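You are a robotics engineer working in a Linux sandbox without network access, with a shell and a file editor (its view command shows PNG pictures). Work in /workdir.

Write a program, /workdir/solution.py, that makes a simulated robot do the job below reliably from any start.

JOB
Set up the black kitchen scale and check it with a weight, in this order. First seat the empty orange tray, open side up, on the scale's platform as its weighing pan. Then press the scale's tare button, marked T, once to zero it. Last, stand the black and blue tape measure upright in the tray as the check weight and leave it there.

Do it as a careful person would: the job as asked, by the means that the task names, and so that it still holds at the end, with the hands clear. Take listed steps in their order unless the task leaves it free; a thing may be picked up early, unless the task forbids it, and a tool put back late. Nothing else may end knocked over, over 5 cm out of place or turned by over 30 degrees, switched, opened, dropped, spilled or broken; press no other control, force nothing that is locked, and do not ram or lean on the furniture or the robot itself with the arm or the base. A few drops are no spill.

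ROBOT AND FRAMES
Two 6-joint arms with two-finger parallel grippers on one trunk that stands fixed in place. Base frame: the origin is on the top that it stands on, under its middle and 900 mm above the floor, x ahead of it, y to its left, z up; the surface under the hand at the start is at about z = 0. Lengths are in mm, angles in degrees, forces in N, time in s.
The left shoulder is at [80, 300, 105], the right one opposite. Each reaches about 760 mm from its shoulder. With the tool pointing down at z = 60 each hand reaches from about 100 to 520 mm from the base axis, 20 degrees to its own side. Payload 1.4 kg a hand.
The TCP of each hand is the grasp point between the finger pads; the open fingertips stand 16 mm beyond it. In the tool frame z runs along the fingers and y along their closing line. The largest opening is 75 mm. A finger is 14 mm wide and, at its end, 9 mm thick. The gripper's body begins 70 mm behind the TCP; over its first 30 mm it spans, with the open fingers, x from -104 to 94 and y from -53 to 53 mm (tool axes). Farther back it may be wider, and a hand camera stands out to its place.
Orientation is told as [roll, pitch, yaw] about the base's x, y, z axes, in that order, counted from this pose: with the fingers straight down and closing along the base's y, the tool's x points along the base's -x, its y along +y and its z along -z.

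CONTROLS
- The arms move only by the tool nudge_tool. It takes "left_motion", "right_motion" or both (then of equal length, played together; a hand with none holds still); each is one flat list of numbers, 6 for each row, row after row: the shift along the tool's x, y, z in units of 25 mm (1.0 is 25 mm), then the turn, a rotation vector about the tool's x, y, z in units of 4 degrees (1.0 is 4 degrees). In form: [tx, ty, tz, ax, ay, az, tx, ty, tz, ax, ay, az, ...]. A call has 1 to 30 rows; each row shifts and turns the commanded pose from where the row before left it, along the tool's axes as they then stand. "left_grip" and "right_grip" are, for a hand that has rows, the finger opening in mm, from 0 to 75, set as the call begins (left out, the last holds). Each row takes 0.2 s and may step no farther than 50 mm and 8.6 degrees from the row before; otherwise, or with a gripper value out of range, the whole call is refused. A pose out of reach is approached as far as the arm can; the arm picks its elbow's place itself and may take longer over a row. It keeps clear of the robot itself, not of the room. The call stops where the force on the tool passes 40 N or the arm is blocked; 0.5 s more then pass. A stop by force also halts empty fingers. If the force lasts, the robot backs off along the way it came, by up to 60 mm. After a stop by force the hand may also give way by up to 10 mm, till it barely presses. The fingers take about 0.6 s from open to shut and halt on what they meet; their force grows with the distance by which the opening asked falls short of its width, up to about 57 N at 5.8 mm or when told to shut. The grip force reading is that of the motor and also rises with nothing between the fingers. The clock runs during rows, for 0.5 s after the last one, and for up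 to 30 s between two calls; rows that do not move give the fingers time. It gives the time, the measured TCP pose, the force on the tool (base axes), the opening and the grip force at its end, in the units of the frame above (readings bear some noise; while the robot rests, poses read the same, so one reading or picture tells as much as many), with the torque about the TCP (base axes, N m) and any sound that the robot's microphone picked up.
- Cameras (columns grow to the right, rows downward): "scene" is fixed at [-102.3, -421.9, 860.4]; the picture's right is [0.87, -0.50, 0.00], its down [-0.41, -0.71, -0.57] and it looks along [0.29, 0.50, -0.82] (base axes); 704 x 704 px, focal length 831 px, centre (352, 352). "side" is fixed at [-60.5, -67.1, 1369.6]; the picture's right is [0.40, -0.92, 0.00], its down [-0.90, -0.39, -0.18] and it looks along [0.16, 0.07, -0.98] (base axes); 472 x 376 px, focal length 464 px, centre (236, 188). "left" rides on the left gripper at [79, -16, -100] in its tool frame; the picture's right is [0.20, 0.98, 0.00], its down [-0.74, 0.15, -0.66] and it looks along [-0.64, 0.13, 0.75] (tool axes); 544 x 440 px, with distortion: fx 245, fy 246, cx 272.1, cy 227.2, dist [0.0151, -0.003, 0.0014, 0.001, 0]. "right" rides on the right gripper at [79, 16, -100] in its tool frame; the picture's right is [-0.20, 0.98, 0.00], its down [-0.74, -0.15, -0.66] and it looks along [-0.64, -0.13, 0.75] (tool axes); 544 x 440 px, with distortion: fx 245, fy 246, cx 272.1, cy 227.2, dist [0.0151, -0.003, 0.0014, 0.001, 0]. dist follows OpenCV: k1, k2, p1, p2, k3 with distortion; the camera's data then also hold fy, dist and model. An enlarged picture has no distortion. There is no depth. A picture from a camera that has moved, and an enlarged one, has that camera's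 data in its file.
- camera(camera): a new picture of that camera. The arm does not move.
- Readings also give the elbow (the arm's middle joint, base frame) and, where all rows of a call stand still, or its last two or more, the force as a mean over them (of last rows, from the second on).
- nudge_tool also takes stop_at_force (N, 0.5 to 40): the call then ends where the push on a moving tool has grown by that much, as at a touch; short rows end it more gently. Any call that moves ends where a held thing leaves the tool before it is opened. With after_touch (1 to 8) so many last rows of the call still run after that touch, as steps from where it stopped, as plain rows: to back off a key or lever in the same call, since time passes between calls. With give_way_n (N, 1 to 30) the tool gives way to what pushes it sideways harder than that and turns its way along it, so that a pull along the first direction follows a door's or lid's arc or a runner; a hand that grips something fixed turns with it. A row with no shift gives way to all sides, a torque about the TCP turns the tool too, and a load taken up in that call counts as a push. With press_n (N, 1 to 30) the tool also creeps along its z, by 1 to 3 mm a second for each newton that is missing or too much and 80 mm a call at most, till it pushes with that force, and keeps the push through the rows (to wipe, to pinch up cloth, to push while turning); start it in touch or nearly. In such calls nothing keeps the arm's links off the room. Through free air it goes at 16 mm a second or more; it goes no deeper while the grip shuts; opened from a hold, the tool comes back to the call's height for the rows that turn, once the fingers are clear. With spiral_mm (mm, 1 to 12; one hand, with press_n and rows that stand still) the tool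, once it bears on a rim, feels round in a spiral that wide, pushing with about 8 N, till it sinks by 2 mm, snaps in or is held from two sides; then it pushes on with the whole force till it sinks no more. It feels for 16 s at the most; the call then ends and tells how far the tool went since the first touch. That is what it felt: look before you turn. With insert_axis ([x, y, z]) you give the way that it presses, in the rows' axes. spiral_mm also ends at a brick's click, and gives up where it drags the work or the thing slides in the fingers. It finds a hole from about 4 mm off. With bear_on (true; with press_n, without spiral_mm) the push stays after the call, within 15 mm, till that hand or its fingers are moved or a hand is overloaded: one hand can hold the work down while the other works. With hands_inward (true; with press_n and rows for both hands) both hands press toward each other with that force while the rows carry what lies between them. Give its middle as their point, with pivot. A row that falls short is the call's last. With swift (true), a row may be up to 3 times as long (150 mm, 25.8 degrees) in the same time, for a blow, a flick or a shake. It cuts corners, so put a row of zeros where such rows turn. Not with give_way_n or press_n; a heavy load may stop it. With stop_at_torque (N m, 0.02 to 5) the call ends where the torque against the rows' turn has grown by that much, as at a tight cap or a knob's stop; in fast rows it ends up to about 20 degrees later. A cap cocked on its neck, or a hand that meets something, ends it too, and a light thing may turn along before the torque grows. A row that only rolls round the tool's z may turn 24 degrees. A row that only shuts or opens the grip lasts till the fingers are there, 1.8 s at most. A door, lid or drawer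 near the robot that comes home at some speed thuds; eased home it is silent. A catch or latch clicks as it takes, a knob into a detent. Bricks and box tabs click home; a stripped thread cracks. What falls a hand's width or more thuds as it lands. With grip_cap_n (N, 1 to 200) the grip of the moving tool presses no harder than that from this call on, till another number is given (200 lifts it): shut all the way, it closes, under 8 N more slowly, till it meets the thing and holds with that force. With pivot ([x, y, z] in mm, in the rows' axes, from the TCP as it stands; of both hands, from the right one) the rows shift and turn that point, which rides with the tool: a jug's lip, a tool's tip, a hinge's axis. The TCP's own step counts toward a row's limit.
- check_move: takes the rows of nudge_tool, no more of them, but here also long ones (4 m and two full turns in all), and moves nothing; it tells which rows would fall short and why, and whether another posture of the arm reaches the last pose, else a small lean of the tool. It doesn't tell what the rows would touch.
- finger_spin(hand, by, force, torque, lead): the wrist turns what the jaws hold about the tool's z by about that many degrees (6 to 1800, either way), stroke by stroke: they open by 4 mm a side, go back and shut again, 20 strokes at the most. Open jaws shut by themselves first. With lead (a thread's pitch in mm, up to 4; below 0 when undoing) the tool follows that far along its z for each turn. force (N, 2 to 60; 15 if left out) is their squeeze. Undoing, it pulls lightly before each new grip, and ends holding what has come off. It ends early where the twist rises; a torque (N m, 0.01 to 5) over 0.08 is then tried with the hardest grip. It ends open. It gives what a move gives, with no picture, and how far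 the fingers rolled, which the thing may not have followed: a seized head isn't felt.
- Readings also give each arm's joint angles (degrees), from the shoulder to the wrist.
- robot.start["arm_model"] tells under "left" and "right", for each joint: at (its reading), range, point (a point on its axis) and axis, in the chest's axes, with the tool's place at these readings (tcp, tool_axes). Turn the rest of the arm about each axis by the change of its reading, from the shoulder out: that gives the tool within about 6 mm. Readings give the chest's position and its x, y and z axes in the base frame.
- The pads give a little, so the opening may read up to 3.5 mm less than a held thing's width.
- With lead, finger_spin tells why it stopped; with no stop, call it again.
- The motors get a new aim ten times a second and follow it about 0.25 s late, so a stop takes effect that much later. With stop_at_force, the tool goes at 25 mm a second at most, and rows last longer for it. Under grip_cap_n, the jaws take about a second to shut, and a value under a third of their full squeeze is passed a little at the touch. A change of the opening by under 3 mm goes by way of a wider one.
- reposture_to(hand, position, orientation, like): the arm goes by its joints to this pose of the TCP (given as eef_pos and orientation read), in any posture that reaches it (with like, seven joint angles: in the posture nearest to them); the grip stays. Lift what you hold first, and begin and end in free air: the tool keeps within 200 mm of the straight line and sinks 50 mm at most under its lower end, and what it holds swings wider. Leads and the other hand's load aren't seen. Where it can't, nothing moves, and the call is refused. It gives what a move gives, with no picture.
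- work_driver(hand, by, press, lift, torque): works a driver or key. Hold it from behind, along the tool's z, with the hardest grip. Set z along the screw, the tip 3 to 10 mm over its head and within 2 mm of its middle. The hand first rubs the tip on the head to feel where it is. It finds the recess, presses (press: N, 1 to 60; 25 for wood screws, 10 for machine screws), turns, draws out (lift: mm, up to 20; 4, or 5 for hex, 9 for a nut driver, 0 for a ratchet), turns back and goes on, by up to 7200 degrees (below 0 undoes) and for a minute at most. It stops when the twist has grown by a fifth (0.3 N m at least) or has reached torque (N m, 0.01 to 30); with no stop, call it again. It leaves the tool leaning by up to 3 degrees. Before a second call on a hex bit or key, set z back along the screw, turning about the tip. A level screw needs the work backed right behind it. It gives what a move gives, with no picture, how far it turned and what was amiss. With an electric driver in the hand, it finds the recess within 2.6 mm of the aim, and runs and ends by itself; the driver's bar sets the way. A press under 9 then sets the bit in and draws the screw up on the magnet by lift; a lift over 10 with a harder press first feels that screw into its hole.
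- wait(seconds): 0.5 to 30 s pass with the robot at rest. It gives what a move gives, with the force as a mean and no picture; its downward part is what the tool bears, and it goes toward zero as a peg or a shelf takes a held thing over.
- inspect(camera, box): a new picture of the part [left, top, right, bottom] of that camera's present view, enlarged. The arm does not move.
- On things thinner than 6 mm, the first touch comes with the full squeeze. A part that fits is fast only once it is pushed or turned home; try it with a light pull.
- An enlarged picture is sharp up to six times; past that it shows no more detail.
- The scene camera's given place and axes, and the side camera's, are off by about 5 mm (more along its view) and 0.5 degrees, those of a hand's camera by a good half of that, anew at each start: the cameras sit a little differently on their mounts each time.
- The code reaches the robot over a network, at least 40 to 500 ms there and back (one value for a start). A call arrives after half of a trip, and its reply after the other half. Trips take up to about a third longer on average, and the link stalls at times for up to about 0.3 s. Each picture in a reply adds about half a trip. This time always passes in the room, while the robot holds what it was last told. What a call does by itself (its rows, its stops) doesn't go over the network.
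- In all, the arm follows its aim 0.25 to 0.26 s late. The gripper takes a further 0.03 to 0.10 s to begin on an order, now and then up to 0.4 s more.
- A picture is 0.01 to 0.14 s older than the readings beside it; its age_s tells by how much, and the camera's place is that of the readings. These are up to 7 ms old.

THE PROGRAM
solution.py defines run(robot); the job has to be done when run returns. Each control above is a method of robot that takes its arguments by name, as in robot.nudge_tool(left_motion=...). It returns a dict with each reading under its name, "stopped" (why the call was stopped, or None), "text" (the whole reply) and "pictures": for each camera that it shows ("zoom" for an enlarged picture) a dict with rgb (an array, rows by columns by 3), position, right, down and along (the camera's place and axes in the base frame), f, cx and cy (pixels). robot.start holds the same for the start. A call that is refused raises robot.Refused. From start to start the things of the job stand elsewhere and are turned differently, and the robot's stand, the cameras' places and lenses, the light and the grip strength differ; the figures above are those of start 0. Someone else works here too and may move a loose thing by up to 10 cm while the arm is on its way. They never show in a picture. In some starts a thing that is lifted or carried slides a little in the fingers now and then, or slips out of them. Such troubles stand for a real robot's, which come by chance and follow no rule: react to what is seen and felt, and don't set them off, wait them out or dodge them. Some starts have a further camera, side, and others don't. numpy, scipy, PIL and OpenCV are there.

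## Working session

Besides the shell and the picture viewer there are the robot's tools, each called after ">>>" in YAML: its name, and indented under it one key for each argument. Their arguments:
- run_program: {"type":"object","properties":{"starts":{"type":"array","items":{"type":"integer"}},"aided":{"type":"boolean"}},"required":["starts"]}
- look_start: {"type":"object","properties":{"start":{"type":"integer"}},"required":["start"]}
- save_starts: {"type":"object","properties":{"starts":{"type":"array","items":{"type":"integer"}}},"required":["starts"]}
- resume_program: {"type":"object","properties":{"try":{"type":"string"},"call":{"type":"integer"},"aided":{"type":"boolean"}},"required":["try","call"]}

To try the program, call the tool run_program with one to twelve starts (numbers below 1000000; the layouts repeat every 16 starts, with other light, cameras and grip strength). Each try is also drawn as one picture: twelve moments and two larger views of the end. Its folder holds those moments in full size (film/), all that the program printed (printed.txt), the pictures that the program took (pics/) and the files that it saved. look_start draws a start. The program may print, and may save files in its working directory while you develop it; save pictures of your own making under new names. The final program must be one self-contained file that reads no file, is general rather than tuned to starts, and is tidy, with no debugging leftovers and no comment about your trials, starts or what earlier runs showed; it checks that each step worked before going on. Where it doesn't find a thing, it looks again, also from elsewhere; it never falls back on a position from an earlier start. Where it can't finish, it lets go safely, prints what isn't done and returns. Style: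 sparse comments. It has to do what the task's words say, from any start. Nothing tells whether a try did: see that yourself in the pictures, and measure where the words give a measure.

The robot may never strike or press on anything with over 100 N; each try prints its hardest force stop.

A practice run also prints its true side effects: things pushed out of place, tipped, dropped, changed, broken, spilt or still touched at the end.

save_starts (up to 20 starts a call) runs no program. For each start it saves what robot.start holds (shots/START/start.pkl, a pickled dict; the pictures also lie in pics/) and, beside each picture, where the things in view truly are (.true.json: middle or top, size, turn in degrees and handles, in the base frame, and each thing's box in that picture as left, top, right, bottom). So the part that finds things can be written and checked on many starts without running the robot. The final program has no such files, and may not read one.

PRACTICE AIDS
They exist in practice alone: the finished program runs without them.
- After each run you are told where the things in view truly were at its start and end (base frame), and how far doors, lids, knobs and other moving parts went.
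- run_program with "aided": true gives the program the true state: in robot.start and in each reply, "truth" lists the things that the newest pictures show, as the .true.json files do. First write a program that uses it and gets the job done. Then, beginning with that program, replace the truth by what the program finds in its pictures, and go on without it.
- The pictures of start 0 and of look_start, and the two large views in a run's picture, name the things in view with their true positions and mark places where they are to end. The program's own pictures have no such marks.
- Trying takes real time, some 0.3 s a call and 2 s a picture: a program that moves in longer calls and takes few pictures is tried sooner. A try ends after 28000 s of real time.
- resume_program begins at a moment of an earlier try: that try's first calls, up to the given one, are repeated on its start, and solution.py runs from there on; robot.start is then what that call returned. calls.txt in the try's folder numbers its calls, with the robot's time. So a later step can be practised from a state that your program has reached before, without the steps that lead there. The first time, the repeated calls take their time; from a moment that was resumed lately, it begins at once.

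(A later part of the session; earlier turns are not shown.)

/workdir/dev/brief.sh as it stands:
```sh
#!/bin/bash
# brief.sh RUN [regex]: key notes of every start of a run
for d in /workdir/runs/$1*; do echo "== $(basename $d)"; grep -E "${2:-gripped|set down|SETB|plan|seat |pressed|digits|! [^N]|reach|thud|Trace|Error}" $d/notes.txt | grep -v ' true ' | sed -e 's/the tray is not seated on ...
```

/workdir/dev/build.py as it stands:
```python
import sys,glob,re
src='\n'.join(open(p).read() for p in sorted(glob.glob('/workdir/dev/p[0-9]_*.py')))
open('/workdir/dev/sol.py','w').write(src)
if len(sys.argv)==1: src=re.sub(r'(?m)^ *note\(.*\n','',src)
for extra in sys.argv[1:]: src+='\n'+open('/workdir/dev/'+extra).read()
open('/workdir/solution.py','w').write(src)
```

>>> run_program:
  starts: [528,529,532,535,539,542]
  aided: true

```text
start 528: the program ran to its end; ended at 149 s after 75 calls; force stops 0; side effects: none; picture: runs/048_start528/film.png
truly, at the start (base frame, mm): printed tray middle [219.0, 134.0, 15.0], turned 7.0 degrees; kitchen scale pan top [498.0, 70.0, 18.0], turned -90.0 degrees; kitchen scale tare button middle [394.0, 15.0, 19.0], slid to -0.0 (shut 0.0, open 2.0); tape measure middle [60.0, -126.0, 33.0], turned 47.0 degrees; dryer heat dial middle [432.0, 300.0, 57.0], turned to 0.0 degrees (shut 0.0, open 180.0); failed print middle [370.0, 303.0, 9.0], turned -90.0 degrees; printed knob middle [350.0, -175.0, 13.0], turned 132.0 degrees; printed block middle [450.0, -250.0, 18.0], turned -90.0 degrees; printed cup middle [450.0, -150.0, 38.0], turned -90.0 degrees; scorched coaster middle [350.0, 215.0, 3.0], turned -82.0 degrees; dryer start button middle [435.0, 430.0, 53.0], slid to -0.0 (shut 0.0, open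 2.0); printed cube middle [270.0, -185.0, 10.0], turned 95.0 degrees; glass cleaner bottle middle [480.0, -370.0, 112.0], turned 110.0 degrees; sponge middle [510.0, 198.0, 16.0]; glue stick cap middle [230.0, 230.0, 79.0], turned -90.0 degrees; spool dryer middle [559.0, 360.0, 46.0], turned -90.0 degrees
truly, at the end (base frame, mm): printed tray middle [500.0, 70.0, 33.0], turned -91.0 degrees; kitchen scale pan top [498.0, 70.0, 18.0], turned -90.0 degrees; kitchen scale tare button middle [394.0, 15.0, 19.0], slid to -0.0 (shut 0.0, open 2.0); tape measure middle [504.0, 71.0, 55.0], turned 163.0 degrees; pair of laser goggles middle [299.0, 414.0, 25.0], turned -86.0 degrees; plywood coaster middle [225.0, 530.0, 3.0], turned -87.0 degrees; clip lever middle [201.0, 287.0, 10.0], turned to -0.0 degrees (shut 0.0, open 35.0); glue stick cap middle [230.0, 230.0, 79.0], turned -90.0 degrees; binder clip middle [201.0, 284.0, 5.0], turned 10.0 degrees; engraver mains cord middle [322.0, 611.0, 21.0]; cleaning cloth middle [298.0, -322.0, 1.0]; clip lever middle [387.0, 499.0, 10.0], turned to -0.0 degrees (shut 0.0, open 35.0); glue stick middle [230.0, 230.0, 39.0], turned -90.0 degrees; binder clip middle [384.0, 497.0, 5.0], turned -60.0 degrees; engraver power switch middle [237.0, 705.0, 52.0], turned to -12.0 degrees (shut -12.0, open 12.0); dryer start button middle [435.0, 430.0, 53.0], slid to -0.0 (shut 0.0, open 2.0)
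truly, parts that move: kitchen scale tare button slides from 0 (shut) to 2 (open) mm: -0 at the start, -0 to -0 on the way, -0 at the end; dryer heat dial turns from 0 (shut) to 180 (open) degrees: 0 at the start, 0 to 0 on the way, 0 at the end; dryer start button slides from 0 (shut) to 2 (open) mm: -0 at the start, -0 to -0 on the way, -0 at the end; glass cleaner bottle trigger turns from 0 (shut) to 20 (open) degrees: -0 at the start, -0 to -0 on the way, -0 at the end; clip lever turns from 0 (shut) to 35 (open) degrees: -0 at the start, -0 to -0 on the way, -0 at the end; engraver power switch turns from -12 (shut) to 12 (open) degrees: -12 at the start, -12 to -12 on the way, -12 at the end; clip lever turns from 0 (shut) to 35 (open) degrees: -0 at the start, -0 to -0 on the way, -0 at the end; clip lever turns from 0 (shut) to 35 (open) degrees: -0 at the start, -0 to -0 on the way, -0 at the end
Done.

start 529: the program ran to its end; ended at 234 s after 109 calls; force stops 0; side effects: none; picture: runs/048_start529/film.png
truly, at the start (base frame, mm): printed tray middle [240.0, 59.0, 15.0], turned 0.0 degrees; kitchen scale pan top [498.0, 20.0, 18.0], turned -90.0 degrees; kitchen scale tare button middle [394.0, -35.0, 19.0], slid to -0.0 (shut 0.0, open 2.0); tape measure middle [82.0, -82.0, 33.0], turned -35.0 degrees; dryer heat dial middle [432.0, 250.0, 57.0], turned to 0.0 degrees (shut 0.0, open 180.0); dryer start button middle [435.0, 380.0, 53.0], slid to -0.0 (shut 0.0, open 2.0); printed block middle [450.0, -300.0, 18.0], turned -90.0 degrees; failed print middle [370.0, 253.0, 9.0], turned -90.0 degrees; printed knob middle [350.0, -225.0, 13.0], turned 132.0 degrees; printed cup middle [450.0, -200.0, 38.0], turned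 -90.0 degrees; glass cleaner bottle middle [480.0, -420.0, 112.0], turned 110.0 degrees; spool dryer middle [559.0, 310.0, 46.0], turned -90.0 degrees; cleaning cloth middle [298.0, -372.0, 1.0]; glass cleaner bottle trigger middle [490.0, -449.0, 180.0], turned to -0.0 degrees (shut 0.0, open 20.0); printed cube middle [270.0, -235.0, 10.0], turned 95.0 degrees; pair of laser goggles middle [299.0, 364.0, 25.0], turned -86.0 degrees
truly, at the end (base frame, mm): printed tray middle [498.0, 22.0, 33.0], turned -90.0 degrees; kitchen scale pan top [498.0, 20.0, 18.0], turned -90.0 degrees; kitchen scale tare button middle [394.0, -35.0, 19.0], slid to -0.0 (shut 0.0, open 2.0); tape measure middle [497.0, 20.0, 55.0], turned -165.0 degrees; plywood coaster middle [225.0, 480.0, 3.0], turned -87.0 degrees; pair of laser goggles middle [299.0, 364.0, 25.0], turned -86.0 degrees; engraver power switch middle [237.0, 655.0, 52.0], turned to -12.0 degrees (shut -12.0, open 12.0); engraver mains cord middle [322.0, 561.0, 21.0]; cleaning cloth middle [298.0, -372.0, 1.0]; binder clip middle [384.0, 447.0, 5.0], turned -60.0 degrees; clip lever middle [201.0, 237.0, 10.0], turned to -0.0 degrees (shut 0.0, open 35.0); dryer start button middle [435.0, 380.0, 53.0], slid to -0.0 (shut 0.0, open 2.0); binder clip middle [201.0, 234.0, 5.0], turned 10.0 degrees; glass cleaner bottle trigger middle [490.0, -449.0, 180.0], turned to -0.0 degrees (shut 0.0, open 20.0); printed cube middle [210.0, -235.0, 10.0], turned 58.0 degrees; glue stick cap middle [230.0, 180.0, 79.0], turned -90.0 degrees
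truly, parts that move: kitchen scale tare button slides from 0 (shut) to 2 (open) mm: -0 at the start, -0 to -0 on the way, -0 at the end; dryer heat dial turns from 0 (shut) to 180 (open) degrees: 0 at the start, 0 to 0 on the way, 0 at the end; dryer start button slides from 0 (shut) to 2 (open) mm: -0 at the start, -0 to -0 on the way, -0 at the end; glass cleaner bottle trigger turns from 0 (shut) to 20 (open) degrees: -0 at the start, -0 to -0 on the way, -0 at the end; clip lever turns from 0 (shut) to 35 (open) degrees: -0 at the start, -0 to -0 on the way, -0 at the end; clip lever turns from 0 (shut) to 35 (open) degrees: -0 at the start, -0 to -0 on the way, -0 at the end; engraver power switch turns from -12 (shut) to 12 (open) degrees: -12 at the start, -12 to -12 on the way, -12 at the end; engraver start button slides from 0 (shut) to 2 (open) mm: -0 at the start, -0 to -0 on the way, -0 at the end
Setback: the tape measure slipped out of the fingers.
Done.

start 532: the program ran to its end; ended at 185 s after 80 calls; force stops 0; side effects: none; picture: runs/048_start532/film.png
truly, at the start (base frame, mm): printed tray middle [190.0, 109.0, 15.0], turned 0.0 degrees; kitchen scale pan top [448.0, 70.0, 18.0], turned -90.0 degrees; kitchen scale tare button middle [344.0, 15.0, 19.0], slid to -0.0 (shut 0.0, open 2.0); tape measure middle [26.0, -139.0, 33.0], turned -18.0 degrees; dryer heat dial middle [382.0, 300.0, 57.0], turned to 0.0 degrees (shut 0.0, open 180.0); printed block middle [400.0, -250.0, 18.0], turned -90.0 degrees; printed cup middle [400.0, -150.0, 38.0], turned -90.0 degrees; failed print middle [320.0, 303.0, 9.0], turned -90.0 degrees; printed knob middle [300.0, -175.0, 13.0], turned 132.0 degrees; glass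 cleaner bottle middle [430.0, -370.0, 112.0], turned 110.0 degrees; dryer lid middle [533.0, 360.0, 98.0], turned to -0.0 degrees (shut 0.0, open 100.0); dryer start button middle [385.0, 430.0, 53.0], slid to -0.0 (shut 0.0, open 2.0); spool dryer middle [509.0, 360.0, 46.0], turned -90.0 degrees; sponge middle [460.0, 198.0, 16.0]; lid middle [410.0, -50.0, 94.0], turned -90.0 degrees; scorched coaster middle [300.0, 215.0, 3.0], turned -82.0 degrees
truly, at the end (base frame, mm): printed tray middle [448.0, 72.0, 33.0], turned -90.0 degrees; kitchen scale tare button middle [344.0, 15.0, 19.0], slid to -0.0 (shut 0.0, open 2.0); tape measure middle [448.0, 74.0, 55.0], turned 15.0 degrees; pair of laser goggles middle [249.0, 414.0, 25.0], turned -86.0 degrees; plywood coaster middle [175.0, 530.0, 3.0], turned -87.0 degrees; engraver mains cord middle [272.0, 611.0, 21.0]; clip lever middle [337.0, 499.0, 10.0], turned to -0.0 degrees (shut 0.0, open 35.0); cleaning cloth middle [248.0, -322.0, 1.0]; binder clip middle [334.0, 497.0, 5.0], turned -60.0 degrees; glass cleaner bottle trigger middle [440.0, -399.0, 180.0], turned to -0.0 degrees (shut 0.0, open 20.0); clip lever middle [151.0, 287.0, 10.0], turned to -0.0 degrees (shut 0.0, open 35.0); glue stick cap middle [180.0, 230.0, 79.0], turned -90.0 degrees; glass cleaner bottle middle [430.0, -370.0, 112.0], turned 110.0 degrees; glue stick middle [180.0, 230.0, 39.0], turned -90.0 degrees; failed print middle [320.0, 303.0, 9.0], turned -90.0 degrees; dryer heat dial middle [382.0, 300.0, 57.0], turned to 0.0 degrees (shut 0.0, open 180.0)
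truly, parts that move: kitchen scale tare button slides from 0 (shut) to 2 (open) mm: -0 at the start, -0 to -0 on the way, -0 at the end; dryer heat dial turns from 0 (shut) to 180 (open) degrees: 0 at the start, 0 to 0 on the way, 0 at the end; dryer lid turns from 0 (shut) to 100 (open) degrees: -0 at the start, -0 to -0 on the way, -0 at the end; dryer start button slides from 0 (shut) to 2 (open) mm: -0 at the start, -0 to -0 on the way, -0 at the end; glass cleaner bottle trigger turns from 0 (shut) to 20 (open) degrees: -0 at the start, -0 to -0 on the way, -0 at the end; clip lever turns from 0 (shut) to 35 (open) degrees: -0 at the start, -0 to -0 on the way, -0 at the end; clip lever turns from 0 (shut) to 35 (open) degrees: -0 at the start, -0 to -0 on the way, -0 at the end; clip lever turns from 0 (shut) to 35 (open) degrees: -0 at the start, -0 to -0 on the way, -0 at the end
Done.

start 535: the program ran to its end; ended at 236 s after 97 calls; force stops 0; side effects: none; picture: runs/048_start535/film.png
truly, at the start (base frame, mm): printed tray middle [212.0, -369.0, 15.0], turned -177.0 degrees; kitchen scale pan top [498.0, -430.0, 18.0], turned -90.0 degrees; kitchen scale tare button middle [394.0, -485.0, 19.0], slid to -0.0 (shut 0.0, open 2.0); tape measure middle [-10.0, -550.0, 33.0], turned 166.0 degrees; engraver start button middle [238.0, 270.0, 53.0], slid to -0.0 (shut 0.0, open 2.0); printed bracket middle [220.0, -545.0, 20.0], turned -16.0 degrees; laser head middle [441.0, 265.0, 147.0], slid to -0.0 (shut 0.0, open 310.0); engraver power switch middle [237.0, 205.0, 52.0], turned to -12.0 degrees (shut -12.0, open 12.0); printed gear middle [220.0, -475.0, 4.0], turned -90.0 degrees; sanding block middle [240.0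, -620.0, 15.0], turned -10.0 degrees; printed cube middle [210.0, -685.0, 10.0], turned 58.0 degrees; printed gear middle [295.0, -490.0, 4.0], turned -53.0 degrees; printed bracket middle [325.0, -565.0, 20.0], turned 21.0 degrees; engraver gantry middle [452.0, 436.0, 117.0], slid to -0.0 (shut -80.0, open 110.0); printed cube middle [270.0, -685.0, 10.0], turned 95.0 degrees; engraver mains cord middle [322.0, 111.0, 21.0]
truly, at the end (base frame, mm): printed tray middle [495.0, -428.0, 33.0], turned 91.0 degrees; kitchen scale pan top [498.0, -430.0, 18.0], turned -90.0 degrees; kitchen scale tare button middle [394.0, -485.0, 19.0], slid to -0.0 (shut 0.0, open 2.0); tape measure middle [495.0, -426.0, 55.0], turned 16.0 degrees; printed gear middle [220.0, -475.0, 4.0], turned -90.0 degrees; printed bracket middle [220.0, -545.0, 20.0], turned -16.0 degrees; printed gear middle [295.0, -490.0, 4.0], turned -53.0 degrees; glue stick cap middle [230.0, -270.0, 79.0], turned -90.0 degrees; sanding block middle [240.0, -620.0, 15.0], turned -10.0 degrees; printed bracket middle [325.0, -565.0, 20.0], turned 21.0 degrees; engraver start button middle [238.0, 270.0, 53.0], slid to -0.0 (shut 0.0, open 2.0); glue stick middle [230.0, -270.0, 39.0], turned -90.0 degrees; engraver gantry middle [452.0, 436.0, 117.0], slid to -0.0 (shut -80.0, open 110.0); printed cube middle [210.0, -685.0, 10.0], turned 58.0 degrees; printed cube middle [270.0, -685.0, 10.0], turned 95.0 degrees; lid middle [460.0, -550.0, 94.0], turned -90.0 degrees
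truly, parts that move: kitchen scale tare button slides from 0 (shut) to 2 (open) mm: -0 at the start, -0 to -0 on the way, -0 at the end; engraver start button slides from 0 (shut) to 2 (open) mm: -0 at the start, -0 to -0 on the way, -0 at the end; laser head slides from 0 (shut) to 310 (open) mm: -0 at the start, -0 to -0 on the way, -0 at the end; engraver power switch turns from -12 (shut) to 12 (open) degrees: -12 at the start, -12 to -12 on the way, -12 at the end; engraver gantry slides from -80 (shut) to 110 (open) mm: -0 at the start, -0 to -0 on the way, -0 at the end; dryer heat dial turns from 0 (shut) to 180 (open) degrees: 0 at the start, 0 to 0 on the way, 0 at the end; clip lever turns from 0 (shut) to 35 (open) degrees: -0 at the start, -0 to -0 on the way, -0 at the end; dryer lid turns from 0 (shut) to 100 (open) degrees: -0 at the start, -0 to -0 on the way, -0 at the end
Setback: the tape measure slipped out of the fingers.
Done.

start 539: the program ran to its end; ended at 194 s after 85 calls; force stops 0; side effects: none; picture: runs/048_start539/film.png
truly, at the start (base frame, mm): printed tray middle [240.0, 159.0, 15.0], turned 0.0 degrees; kitchen scale pan top [498.0, 120.0, 18.0], turned -90.0 degrees; kitchen scale tare button middle [394.0, 65.0, 19.0], slid to -0.0 (shut 0.0, open 2.0); tape measure middle [83.0, -7.0, 33.0], turned -84.0 degrees; dryer heat dial middle [432.0, 350.0, 57.0], turned to 0.0 degrees (shut 0.0, open 180.0); failed print middle [370.0, 353.0, 9.0], turned -90.0 degrees; scorched coaster middle [350.0, 265.0, 3.0], turned -82.0 degrees; cleaning cloth middle [298.0, -272.0, 1.0]; sponge middle [510.0, 248.0, 16.0]; glue stick cap middle [230.0, 280.0, 79.0], turned -90.0 degrees; glass cleaner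 bottle middle [480.0, -320.0, 112.0], turned 110.0 degrees; glue stick middle [230.0, 280.0, 39.0], turned -90.0 degrees; dryer start button middle [435.0, 480.0, 53.0], slid to -0.0 (shut 0.0, open 2.0); spool dryer middle [559.0, 410.0, 46.0], turned -90.0 degrees; printed cube middle [270.0, -135.0, 10.0], turned 95.0 degrees; printed block middle [450.0, -200.0, 18.0], turned -90.0 degrees
truly, at the end (base frame, mm): printed tray middle [504.0, 114.0, 33.0], turned -91.0 degrees; kitchen scale pan top [498.0, 120.0, 18.0], turned -90.0 degrees; kitchen scale tare button middle [394.0, 65.0, 19.0], slid to -0.0 (shut 0.0, open 2.0); tape measure middle [509.0, 115.0, 55.0], turned -1.0 degrees; pair of laser goggles middle [299.0, 464.0, 25.0], turned -86.0 degrees; glue stick cap middle [230.0, 280.0, 79.0], turned -90.0 degrees; clip lever middle [201.0, 337.0, 10.0], turned to -0.0 degrees (shut 0.0, open 35.0); binder clip middle [201.0, 334.0, 5.0], turned 10.0 degrees; plywood coaster middle [225.0, 580.0, 3.0], turned -87.0 degrees; glue stick middle [230.0, 280.0, 39.0], turned -90.0 degrees; failed print middle [370.0, 353.0, 9.0], turned -90.0 degrees; dryer start button middle [435.0, 480.0, 53.0], slid to -0.0 (shut 0.0, open 2.0); clip lever middle [387.0, 549.0, 10.0], turned to -0.0 degrees (shut 0.0, open 35.0); binder clip middle [384.0, 547.0, 5.0], turned -60.0 degrees; dryer heat dial middle [432.0, 350.0, 57.0], turned to 0.0 degrees (shut 0.0, open 180.0); engraver mains cord middle [322.0, 661.0, 21.0]
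truly, parts that move: kitchen scale tare button slides from 0 (shut) to 2 (open) mm: -0 at the start, -0 to -0 on the way, -0 at the end; dryer heat dial turns from 0 (shut) to 180 (open) degrees: 0 at the start, 0 to 0 on the way, 0 at the end; dryer start button slides from 0 (shut) to 2 (open) mm: -0 at the start, -0 to -0 on the way, -0 at the end; clip lever turns from 0 (shut) to 35 (open) degrees: -0 at the start, -0 to -0 on the way, -0 at the end; clip lever turns from 0 (shut) to 35 (open) degrees: -0 at the start, -0 to -0 on the way, -0 at the end; clip lever turns from 0 (shut) to 35 (open) degrees: -0 at the start, -0 to -0 on the way, -0 at the end; dryer lid turns from 0 (shut) to 100 (open) degrees: -0 at the start, -0 to -0 on the way, -0 at the end; middle left small parts cabinet drawer slides from 0 (shut) to 125 (open) mm: 0 at the start, 0 to 0 on the way, 0 at the end
Done.

start 542: the program ran to its end; ended at 300 s after 108 calls; force stops 0; side effects: none; picture: runs/048_start542/film.png
truly, at the start (base frame, mm): printed tray middle [190.0, 59.0, 15.0], turned 0.0 degrees; kitchen scale pan top [448.0, 20.0, 18.0], turned -90.0 degrees; kitchen scale tare button middle [344.0, -35.0, 19.0], slid to -0.0 (shut 0.0, open 2.0); tape measure middle [17.0, -113.0, 33.0], turned 73.0 degrees; dryer heat dial middle [382.0, 250.0, 57.0], turned to 0.0 degrees (shut 0.0, open 180.0); printed cup middle [400.0, -200.0, 38.0], turned -90.0 degrees; dryer start button middle [385.0, 380.0, 53.0], slid to -0.0 (shut 0.0, open 2.0); lid middle [410.0, -100.0, 94.0], turned -90.0 degrees; printed block middle [400.0, -300.0, 18.0], turned -90.0 degrees; dryer lid middle [533.0, 310.0, 98.0], turned to -0.0 degrees (shut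 0.0, open 100.0); printed knob middle [300.0, -225.0, 13.0], turned 132.0 degrees; spool dryer middle [509.0, 310.0, 46.0], turned -90.0 degrees; bead jar middle [410.0, -100.0, 49.0], turned -90.0 degrees; failed print middle [320.0, 253.0, 9.0], turned -90.0 degrees; bolt middle [576.0, -262.0, 119.0], turned -83.0 degrees; sponge middle [460.0, 148.0, 16.0]
truly, at the end (base frame, mm): printed tray middle [451.0, 25.0, 33.0], turned -90.0 degrees; kitchen scale pan top [448.0, 20.0, 18.0], turned -90.0 degrees; kitchen scale tare button middle [344.0, -35.0, 19.0], slid to -0.0 (shut 0.0, open 2.0); tape measure middle [455.0, 29.0, 55.0], turned 15.0 degrees; plywood coaster middle [175.0, 480.0, 3.0], turned -87.0 degrees; pair of laser goggles middle [249.0, 364.0, 25.0], turned -86.0 degrees; engraver mains cord middle [272.0, 561.0, 21.0]; cleaning cloth middle [248.0, -372.0, 1.0]; glass cleaner bottle trigger middle [440.0, -449.0, 180.0], turned to -0.0 degrees (shut 0.0, open 20.0); clip lever middle [337.0, 449.0, 10.0], turned to -0.0 degrees (shut 0.0, open 35.0); binder clip middle [334.0, 447.0, 5.0], turned -60.0 degrees; glass cleaner bottle middle [430.0, -420.0, 112.0], turned 110.0 degrees; dryer start button middle [385.0, 380.0, 53.0], slid to -0.0 (shut 0.0, open 2.0); engraver plug middle [420.0, 548.0, 48.0], turned -90.0 degrees; printed cube middle [160.0, -235.0, 10.0], turned 58.0 degrees; printed cube middle [220.0, -235.0, 10.0], turned 95.0 degrees
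truly, parts that move: kitchen scale tare button slides from 0 (shut) to 2 (open) mm: -0 at the start, -0 to -0 on the way, -0 at the end; dryer heat dial turns from 0 (shut) to 180 (open) degrees: 0 at the start, 0 to 0 on the way, 0 at the end; dryer start button slides from 0 (shut) to 2 (open) mm: -0 at the start, -0 to -0 on the way, -0 at the end; dryer lid turns from 0 (shut) to 100 (open) degrees: -0 at the start, -0 to -0 on the way, -0 at the end; clip lever turns from 0 (shut) to 35 (open) degrees: -0 at the start, -0 to -0 on the way, -0 at the end; glass cleaner bottle trigger turns from 0 (shut) to 20 (open) degrees: -0 at the start, -0 to -0 on the way, -0 at the end; clip lever turns from 0 (shut) to 35 (open) degrees: -0 at the start, -0 to -0 on the way, -0 at the end; clip lever turns from 0 (shut) to 35 (open) degrees: -0 at the start, -0 to -0 on the way, -0 at the end
Setback: the tape measure slipped out of the fingers.
Done.
```

```bash
cd /workdir/dev; ls; ./brief.sh 048_ 'DROP|gripped|set down|SETB|plan .*tape' | cut -c1-220 | head -80
```

```text
after.sh
after2.sh
base0.py
base1.py
brief.sh
build.py
calls.py
col.py
e.py
e1.py
ed.py
exp1.py
exp10.py
exp11.py
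exp12.py
exp13.py
exp14.py
exp15.py
exp16.py
exp2.py
exp3.py
exp4.py
exp5.py
exp6.py
exp7.py
exp8.py
exp9.py
final_024.py
final_027.py
final_033.py
final_038.py
final_044pre.py
final_047pre.py
fitq.py
fits.py
hook.py
kin.py
map0.png
map18.png
mosaic.py
moved.py
old
p1_geom.py
p2_vision.py
p3_motion.py
p4_cell.py
p5_plan.py
p6_job.py
probe.py
probe_lift.py
rectp.py
replay.py
sheet.py
shots.py
sol.py
t_310.py
t_420.py
t_421.py
t_451.py
t_451b.py
t_458.py
t_487.py
t_506.py
t_a.py
t_b.py
t_bare.py
t_chart.py
t_dq.py
t_edge.py
t_edge2.py
t_edge3.py
t_f.py
t_f2.py
t_f3.py
t_f4.py
t_g.py
t_g2.py
t_hand.py
t_lay.py
t_lay2.py
t_ly2.py
t_ly3.py
t_ly4.py
t_ly5.py
t_lying.py
t_mast.py
t_nb.py
t_off.py
t_off2.py
t_oracle.py
t_plan.py
t_press.py
t_probe.py
t_probe2.py
t_probe3.py
t_probe4.py
t_r2.py
t_r3.py
t_r4.py
t_rand.py
t_reg.py
t_rel.py
t_route.py
t_route2.py
t_s.py
t_scene.py
t_slip.py
t_true2.py
t_up3.py
t_up4.py
t_w.py
t_x.py
t_y.py
t_z.py
true_004.pkl
truepose.py
vis.py
== 048_start528
[22] gripped 1.90 [-0.2 53.5 31.6]
[33] set down [2.7 0.7 0.4] [5.1, -4.8, 3.2]
[48] plan left tape 34.60 25.00 hold [ 0. 0. 42.] yaw 180 tilt 25 gap 68.0 seat [0. 0. 3.] 75 0
[56] gripped 31.70 [-0.6 -0.5 44.3]
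[67] set down [-0.2 -0.6 -0.3] [3.4, -0.9, 7.8]
== 048_start529
[30] gripped 1.80 [ -1. -53.3 32.4]
[40] set down [2.6 0.7 3.3] [5.5, -1.9, 2.6]
[55] plan right tape 33.55 25.00 hold [ 0. 0. 42.] yaw 180 tilt 35 gap 68.0 seat [0. 0. 3.] -75 0
[65] gripped 31.60 [ 0.6 0.1 41.8]
[67] DROP [ 93.6 -73.1 26.2] 39.26
[69] SETBACK the tape slipped out of the fingers
[75] plan right tape 33.55 25.00 hold [ 0. 0. 42.] yaw 180 tilt 35 gap 68.0 seat [0. 0. 3.] -75 0
[82] gripped 31.80 [-0.6 2. 43. ]
[92] set down [ 2. -0.8 3.2] [2.2, 3.5, 5.5]
== 048_start532
[23] gripped 2.00 [ 0.1 -52.6 33.5]
[34] set down [2.4 1.4 2.1] [1.4, -0.3, 4.4]
[48] plan left tape 24.50 23.00 hold [-8. 0. 44.] yaw 0 tilt 20 gap 60.0 seat [0. 0. 3.] 105 0
[56] gripped 31.70 [-8.4 -0.5 48.5]
[66] set down [-0.5 1. 2.8] [4.9, -3.2, 1.5]
== 048_start535
[26] gripped 2.00 [ 1.9 -53.8 31.5]
[36] set down [-0.1 0.3 3.2] [-0.2, 0.2, 3.6]
[50] plan right tape 35.60 25.00 hold [ 0. 0. 42.] yaw 0 tilt 15 gap 68.0 seat [0. 0. 3.] 105 0
[59] gripped 31.90 [ 0.2 0.2 42.6]
[62] DROP [ -10.9 -571.7 26.2] 48.78
[64] SETBACK the tape slipped out of the fingers
[69] plan right tape 35.60 25.00 hold [ 0. 0. 42.] yaw 0 tilt 15 gap 68.0 seat [0. 0. 3.] 105 0
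[76] gripped 31.60 [ 0.1 -0.1 42.8]
[88] set down [-0.8 0.7 2. ] [4.1, -1.6, 3.4]
== 048_start539
[23] gripped 1.90 [ -1.4 -54. 31.6]
[33] set down [ 4.4 -3.3 1.8] [-1.6, 1.0, -0.3]
[48] plan left tape 2.78 13.97 hold [ 0. 14. 32.7] yaw -90 tilt 35 gap 75.0 seat [0. 0. 3.] 180 0
[52] plan left tape -25.15 5.45 hold [ 0. 12.4 33.6] yaw 90 tilt -20 gap 75.0 seat [0. 0. 3.] 90 0
[64] gripped 71.40 [ 0.5 11.9 35.2]
[76] set down [ 1.6 -1.1 4. ] [2.6, -0.2, 1.3]
== 048_start542
[28] gripped 1.70 [ -0.4 -53.5 31.1]
[38] set down [2.5 0.2 3.7] [1.5, -1.6, 3.1]
[53] plan right tape 14.88 16.36 hold [ 0. 0. 52.] yaw 0 tilt 35 gap 54.0 seat [0. 0. 3.] 135 0
[63] gripped 31.70 [ 1.1 0. 52.4]
[65] DROP [ -3.3 -111.1 29.1] 40.85
[67] SETBACK the tape slipped out of the fingers
[73] plan right tape 13.92 9.92 hold [ 0. 0. 42.] yaw 0 tilt 35 gap 68.0 seat [0. 0. 3.] 105 0
[80] gripped 31.90 [ 2.1 1.7 42.1]
[91] set down [3.1 2.6 3. ] [1.2, 1.6, 5.0]
```

```bash
cd /workdir/dev; python3 build.py; wc /workdir/solution.py; grep -n "note(\|open(\|pickle\|truth" /workdir/solution.py; awk 'length>140' /workdir/solution.py | wc -l; python3 -m pyflakes /workdir/solution.py 2>&1 | head
```

```text
 1572  9682 76195 /workdir/solution.py
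0
python3.13: No module named pyflakes
```

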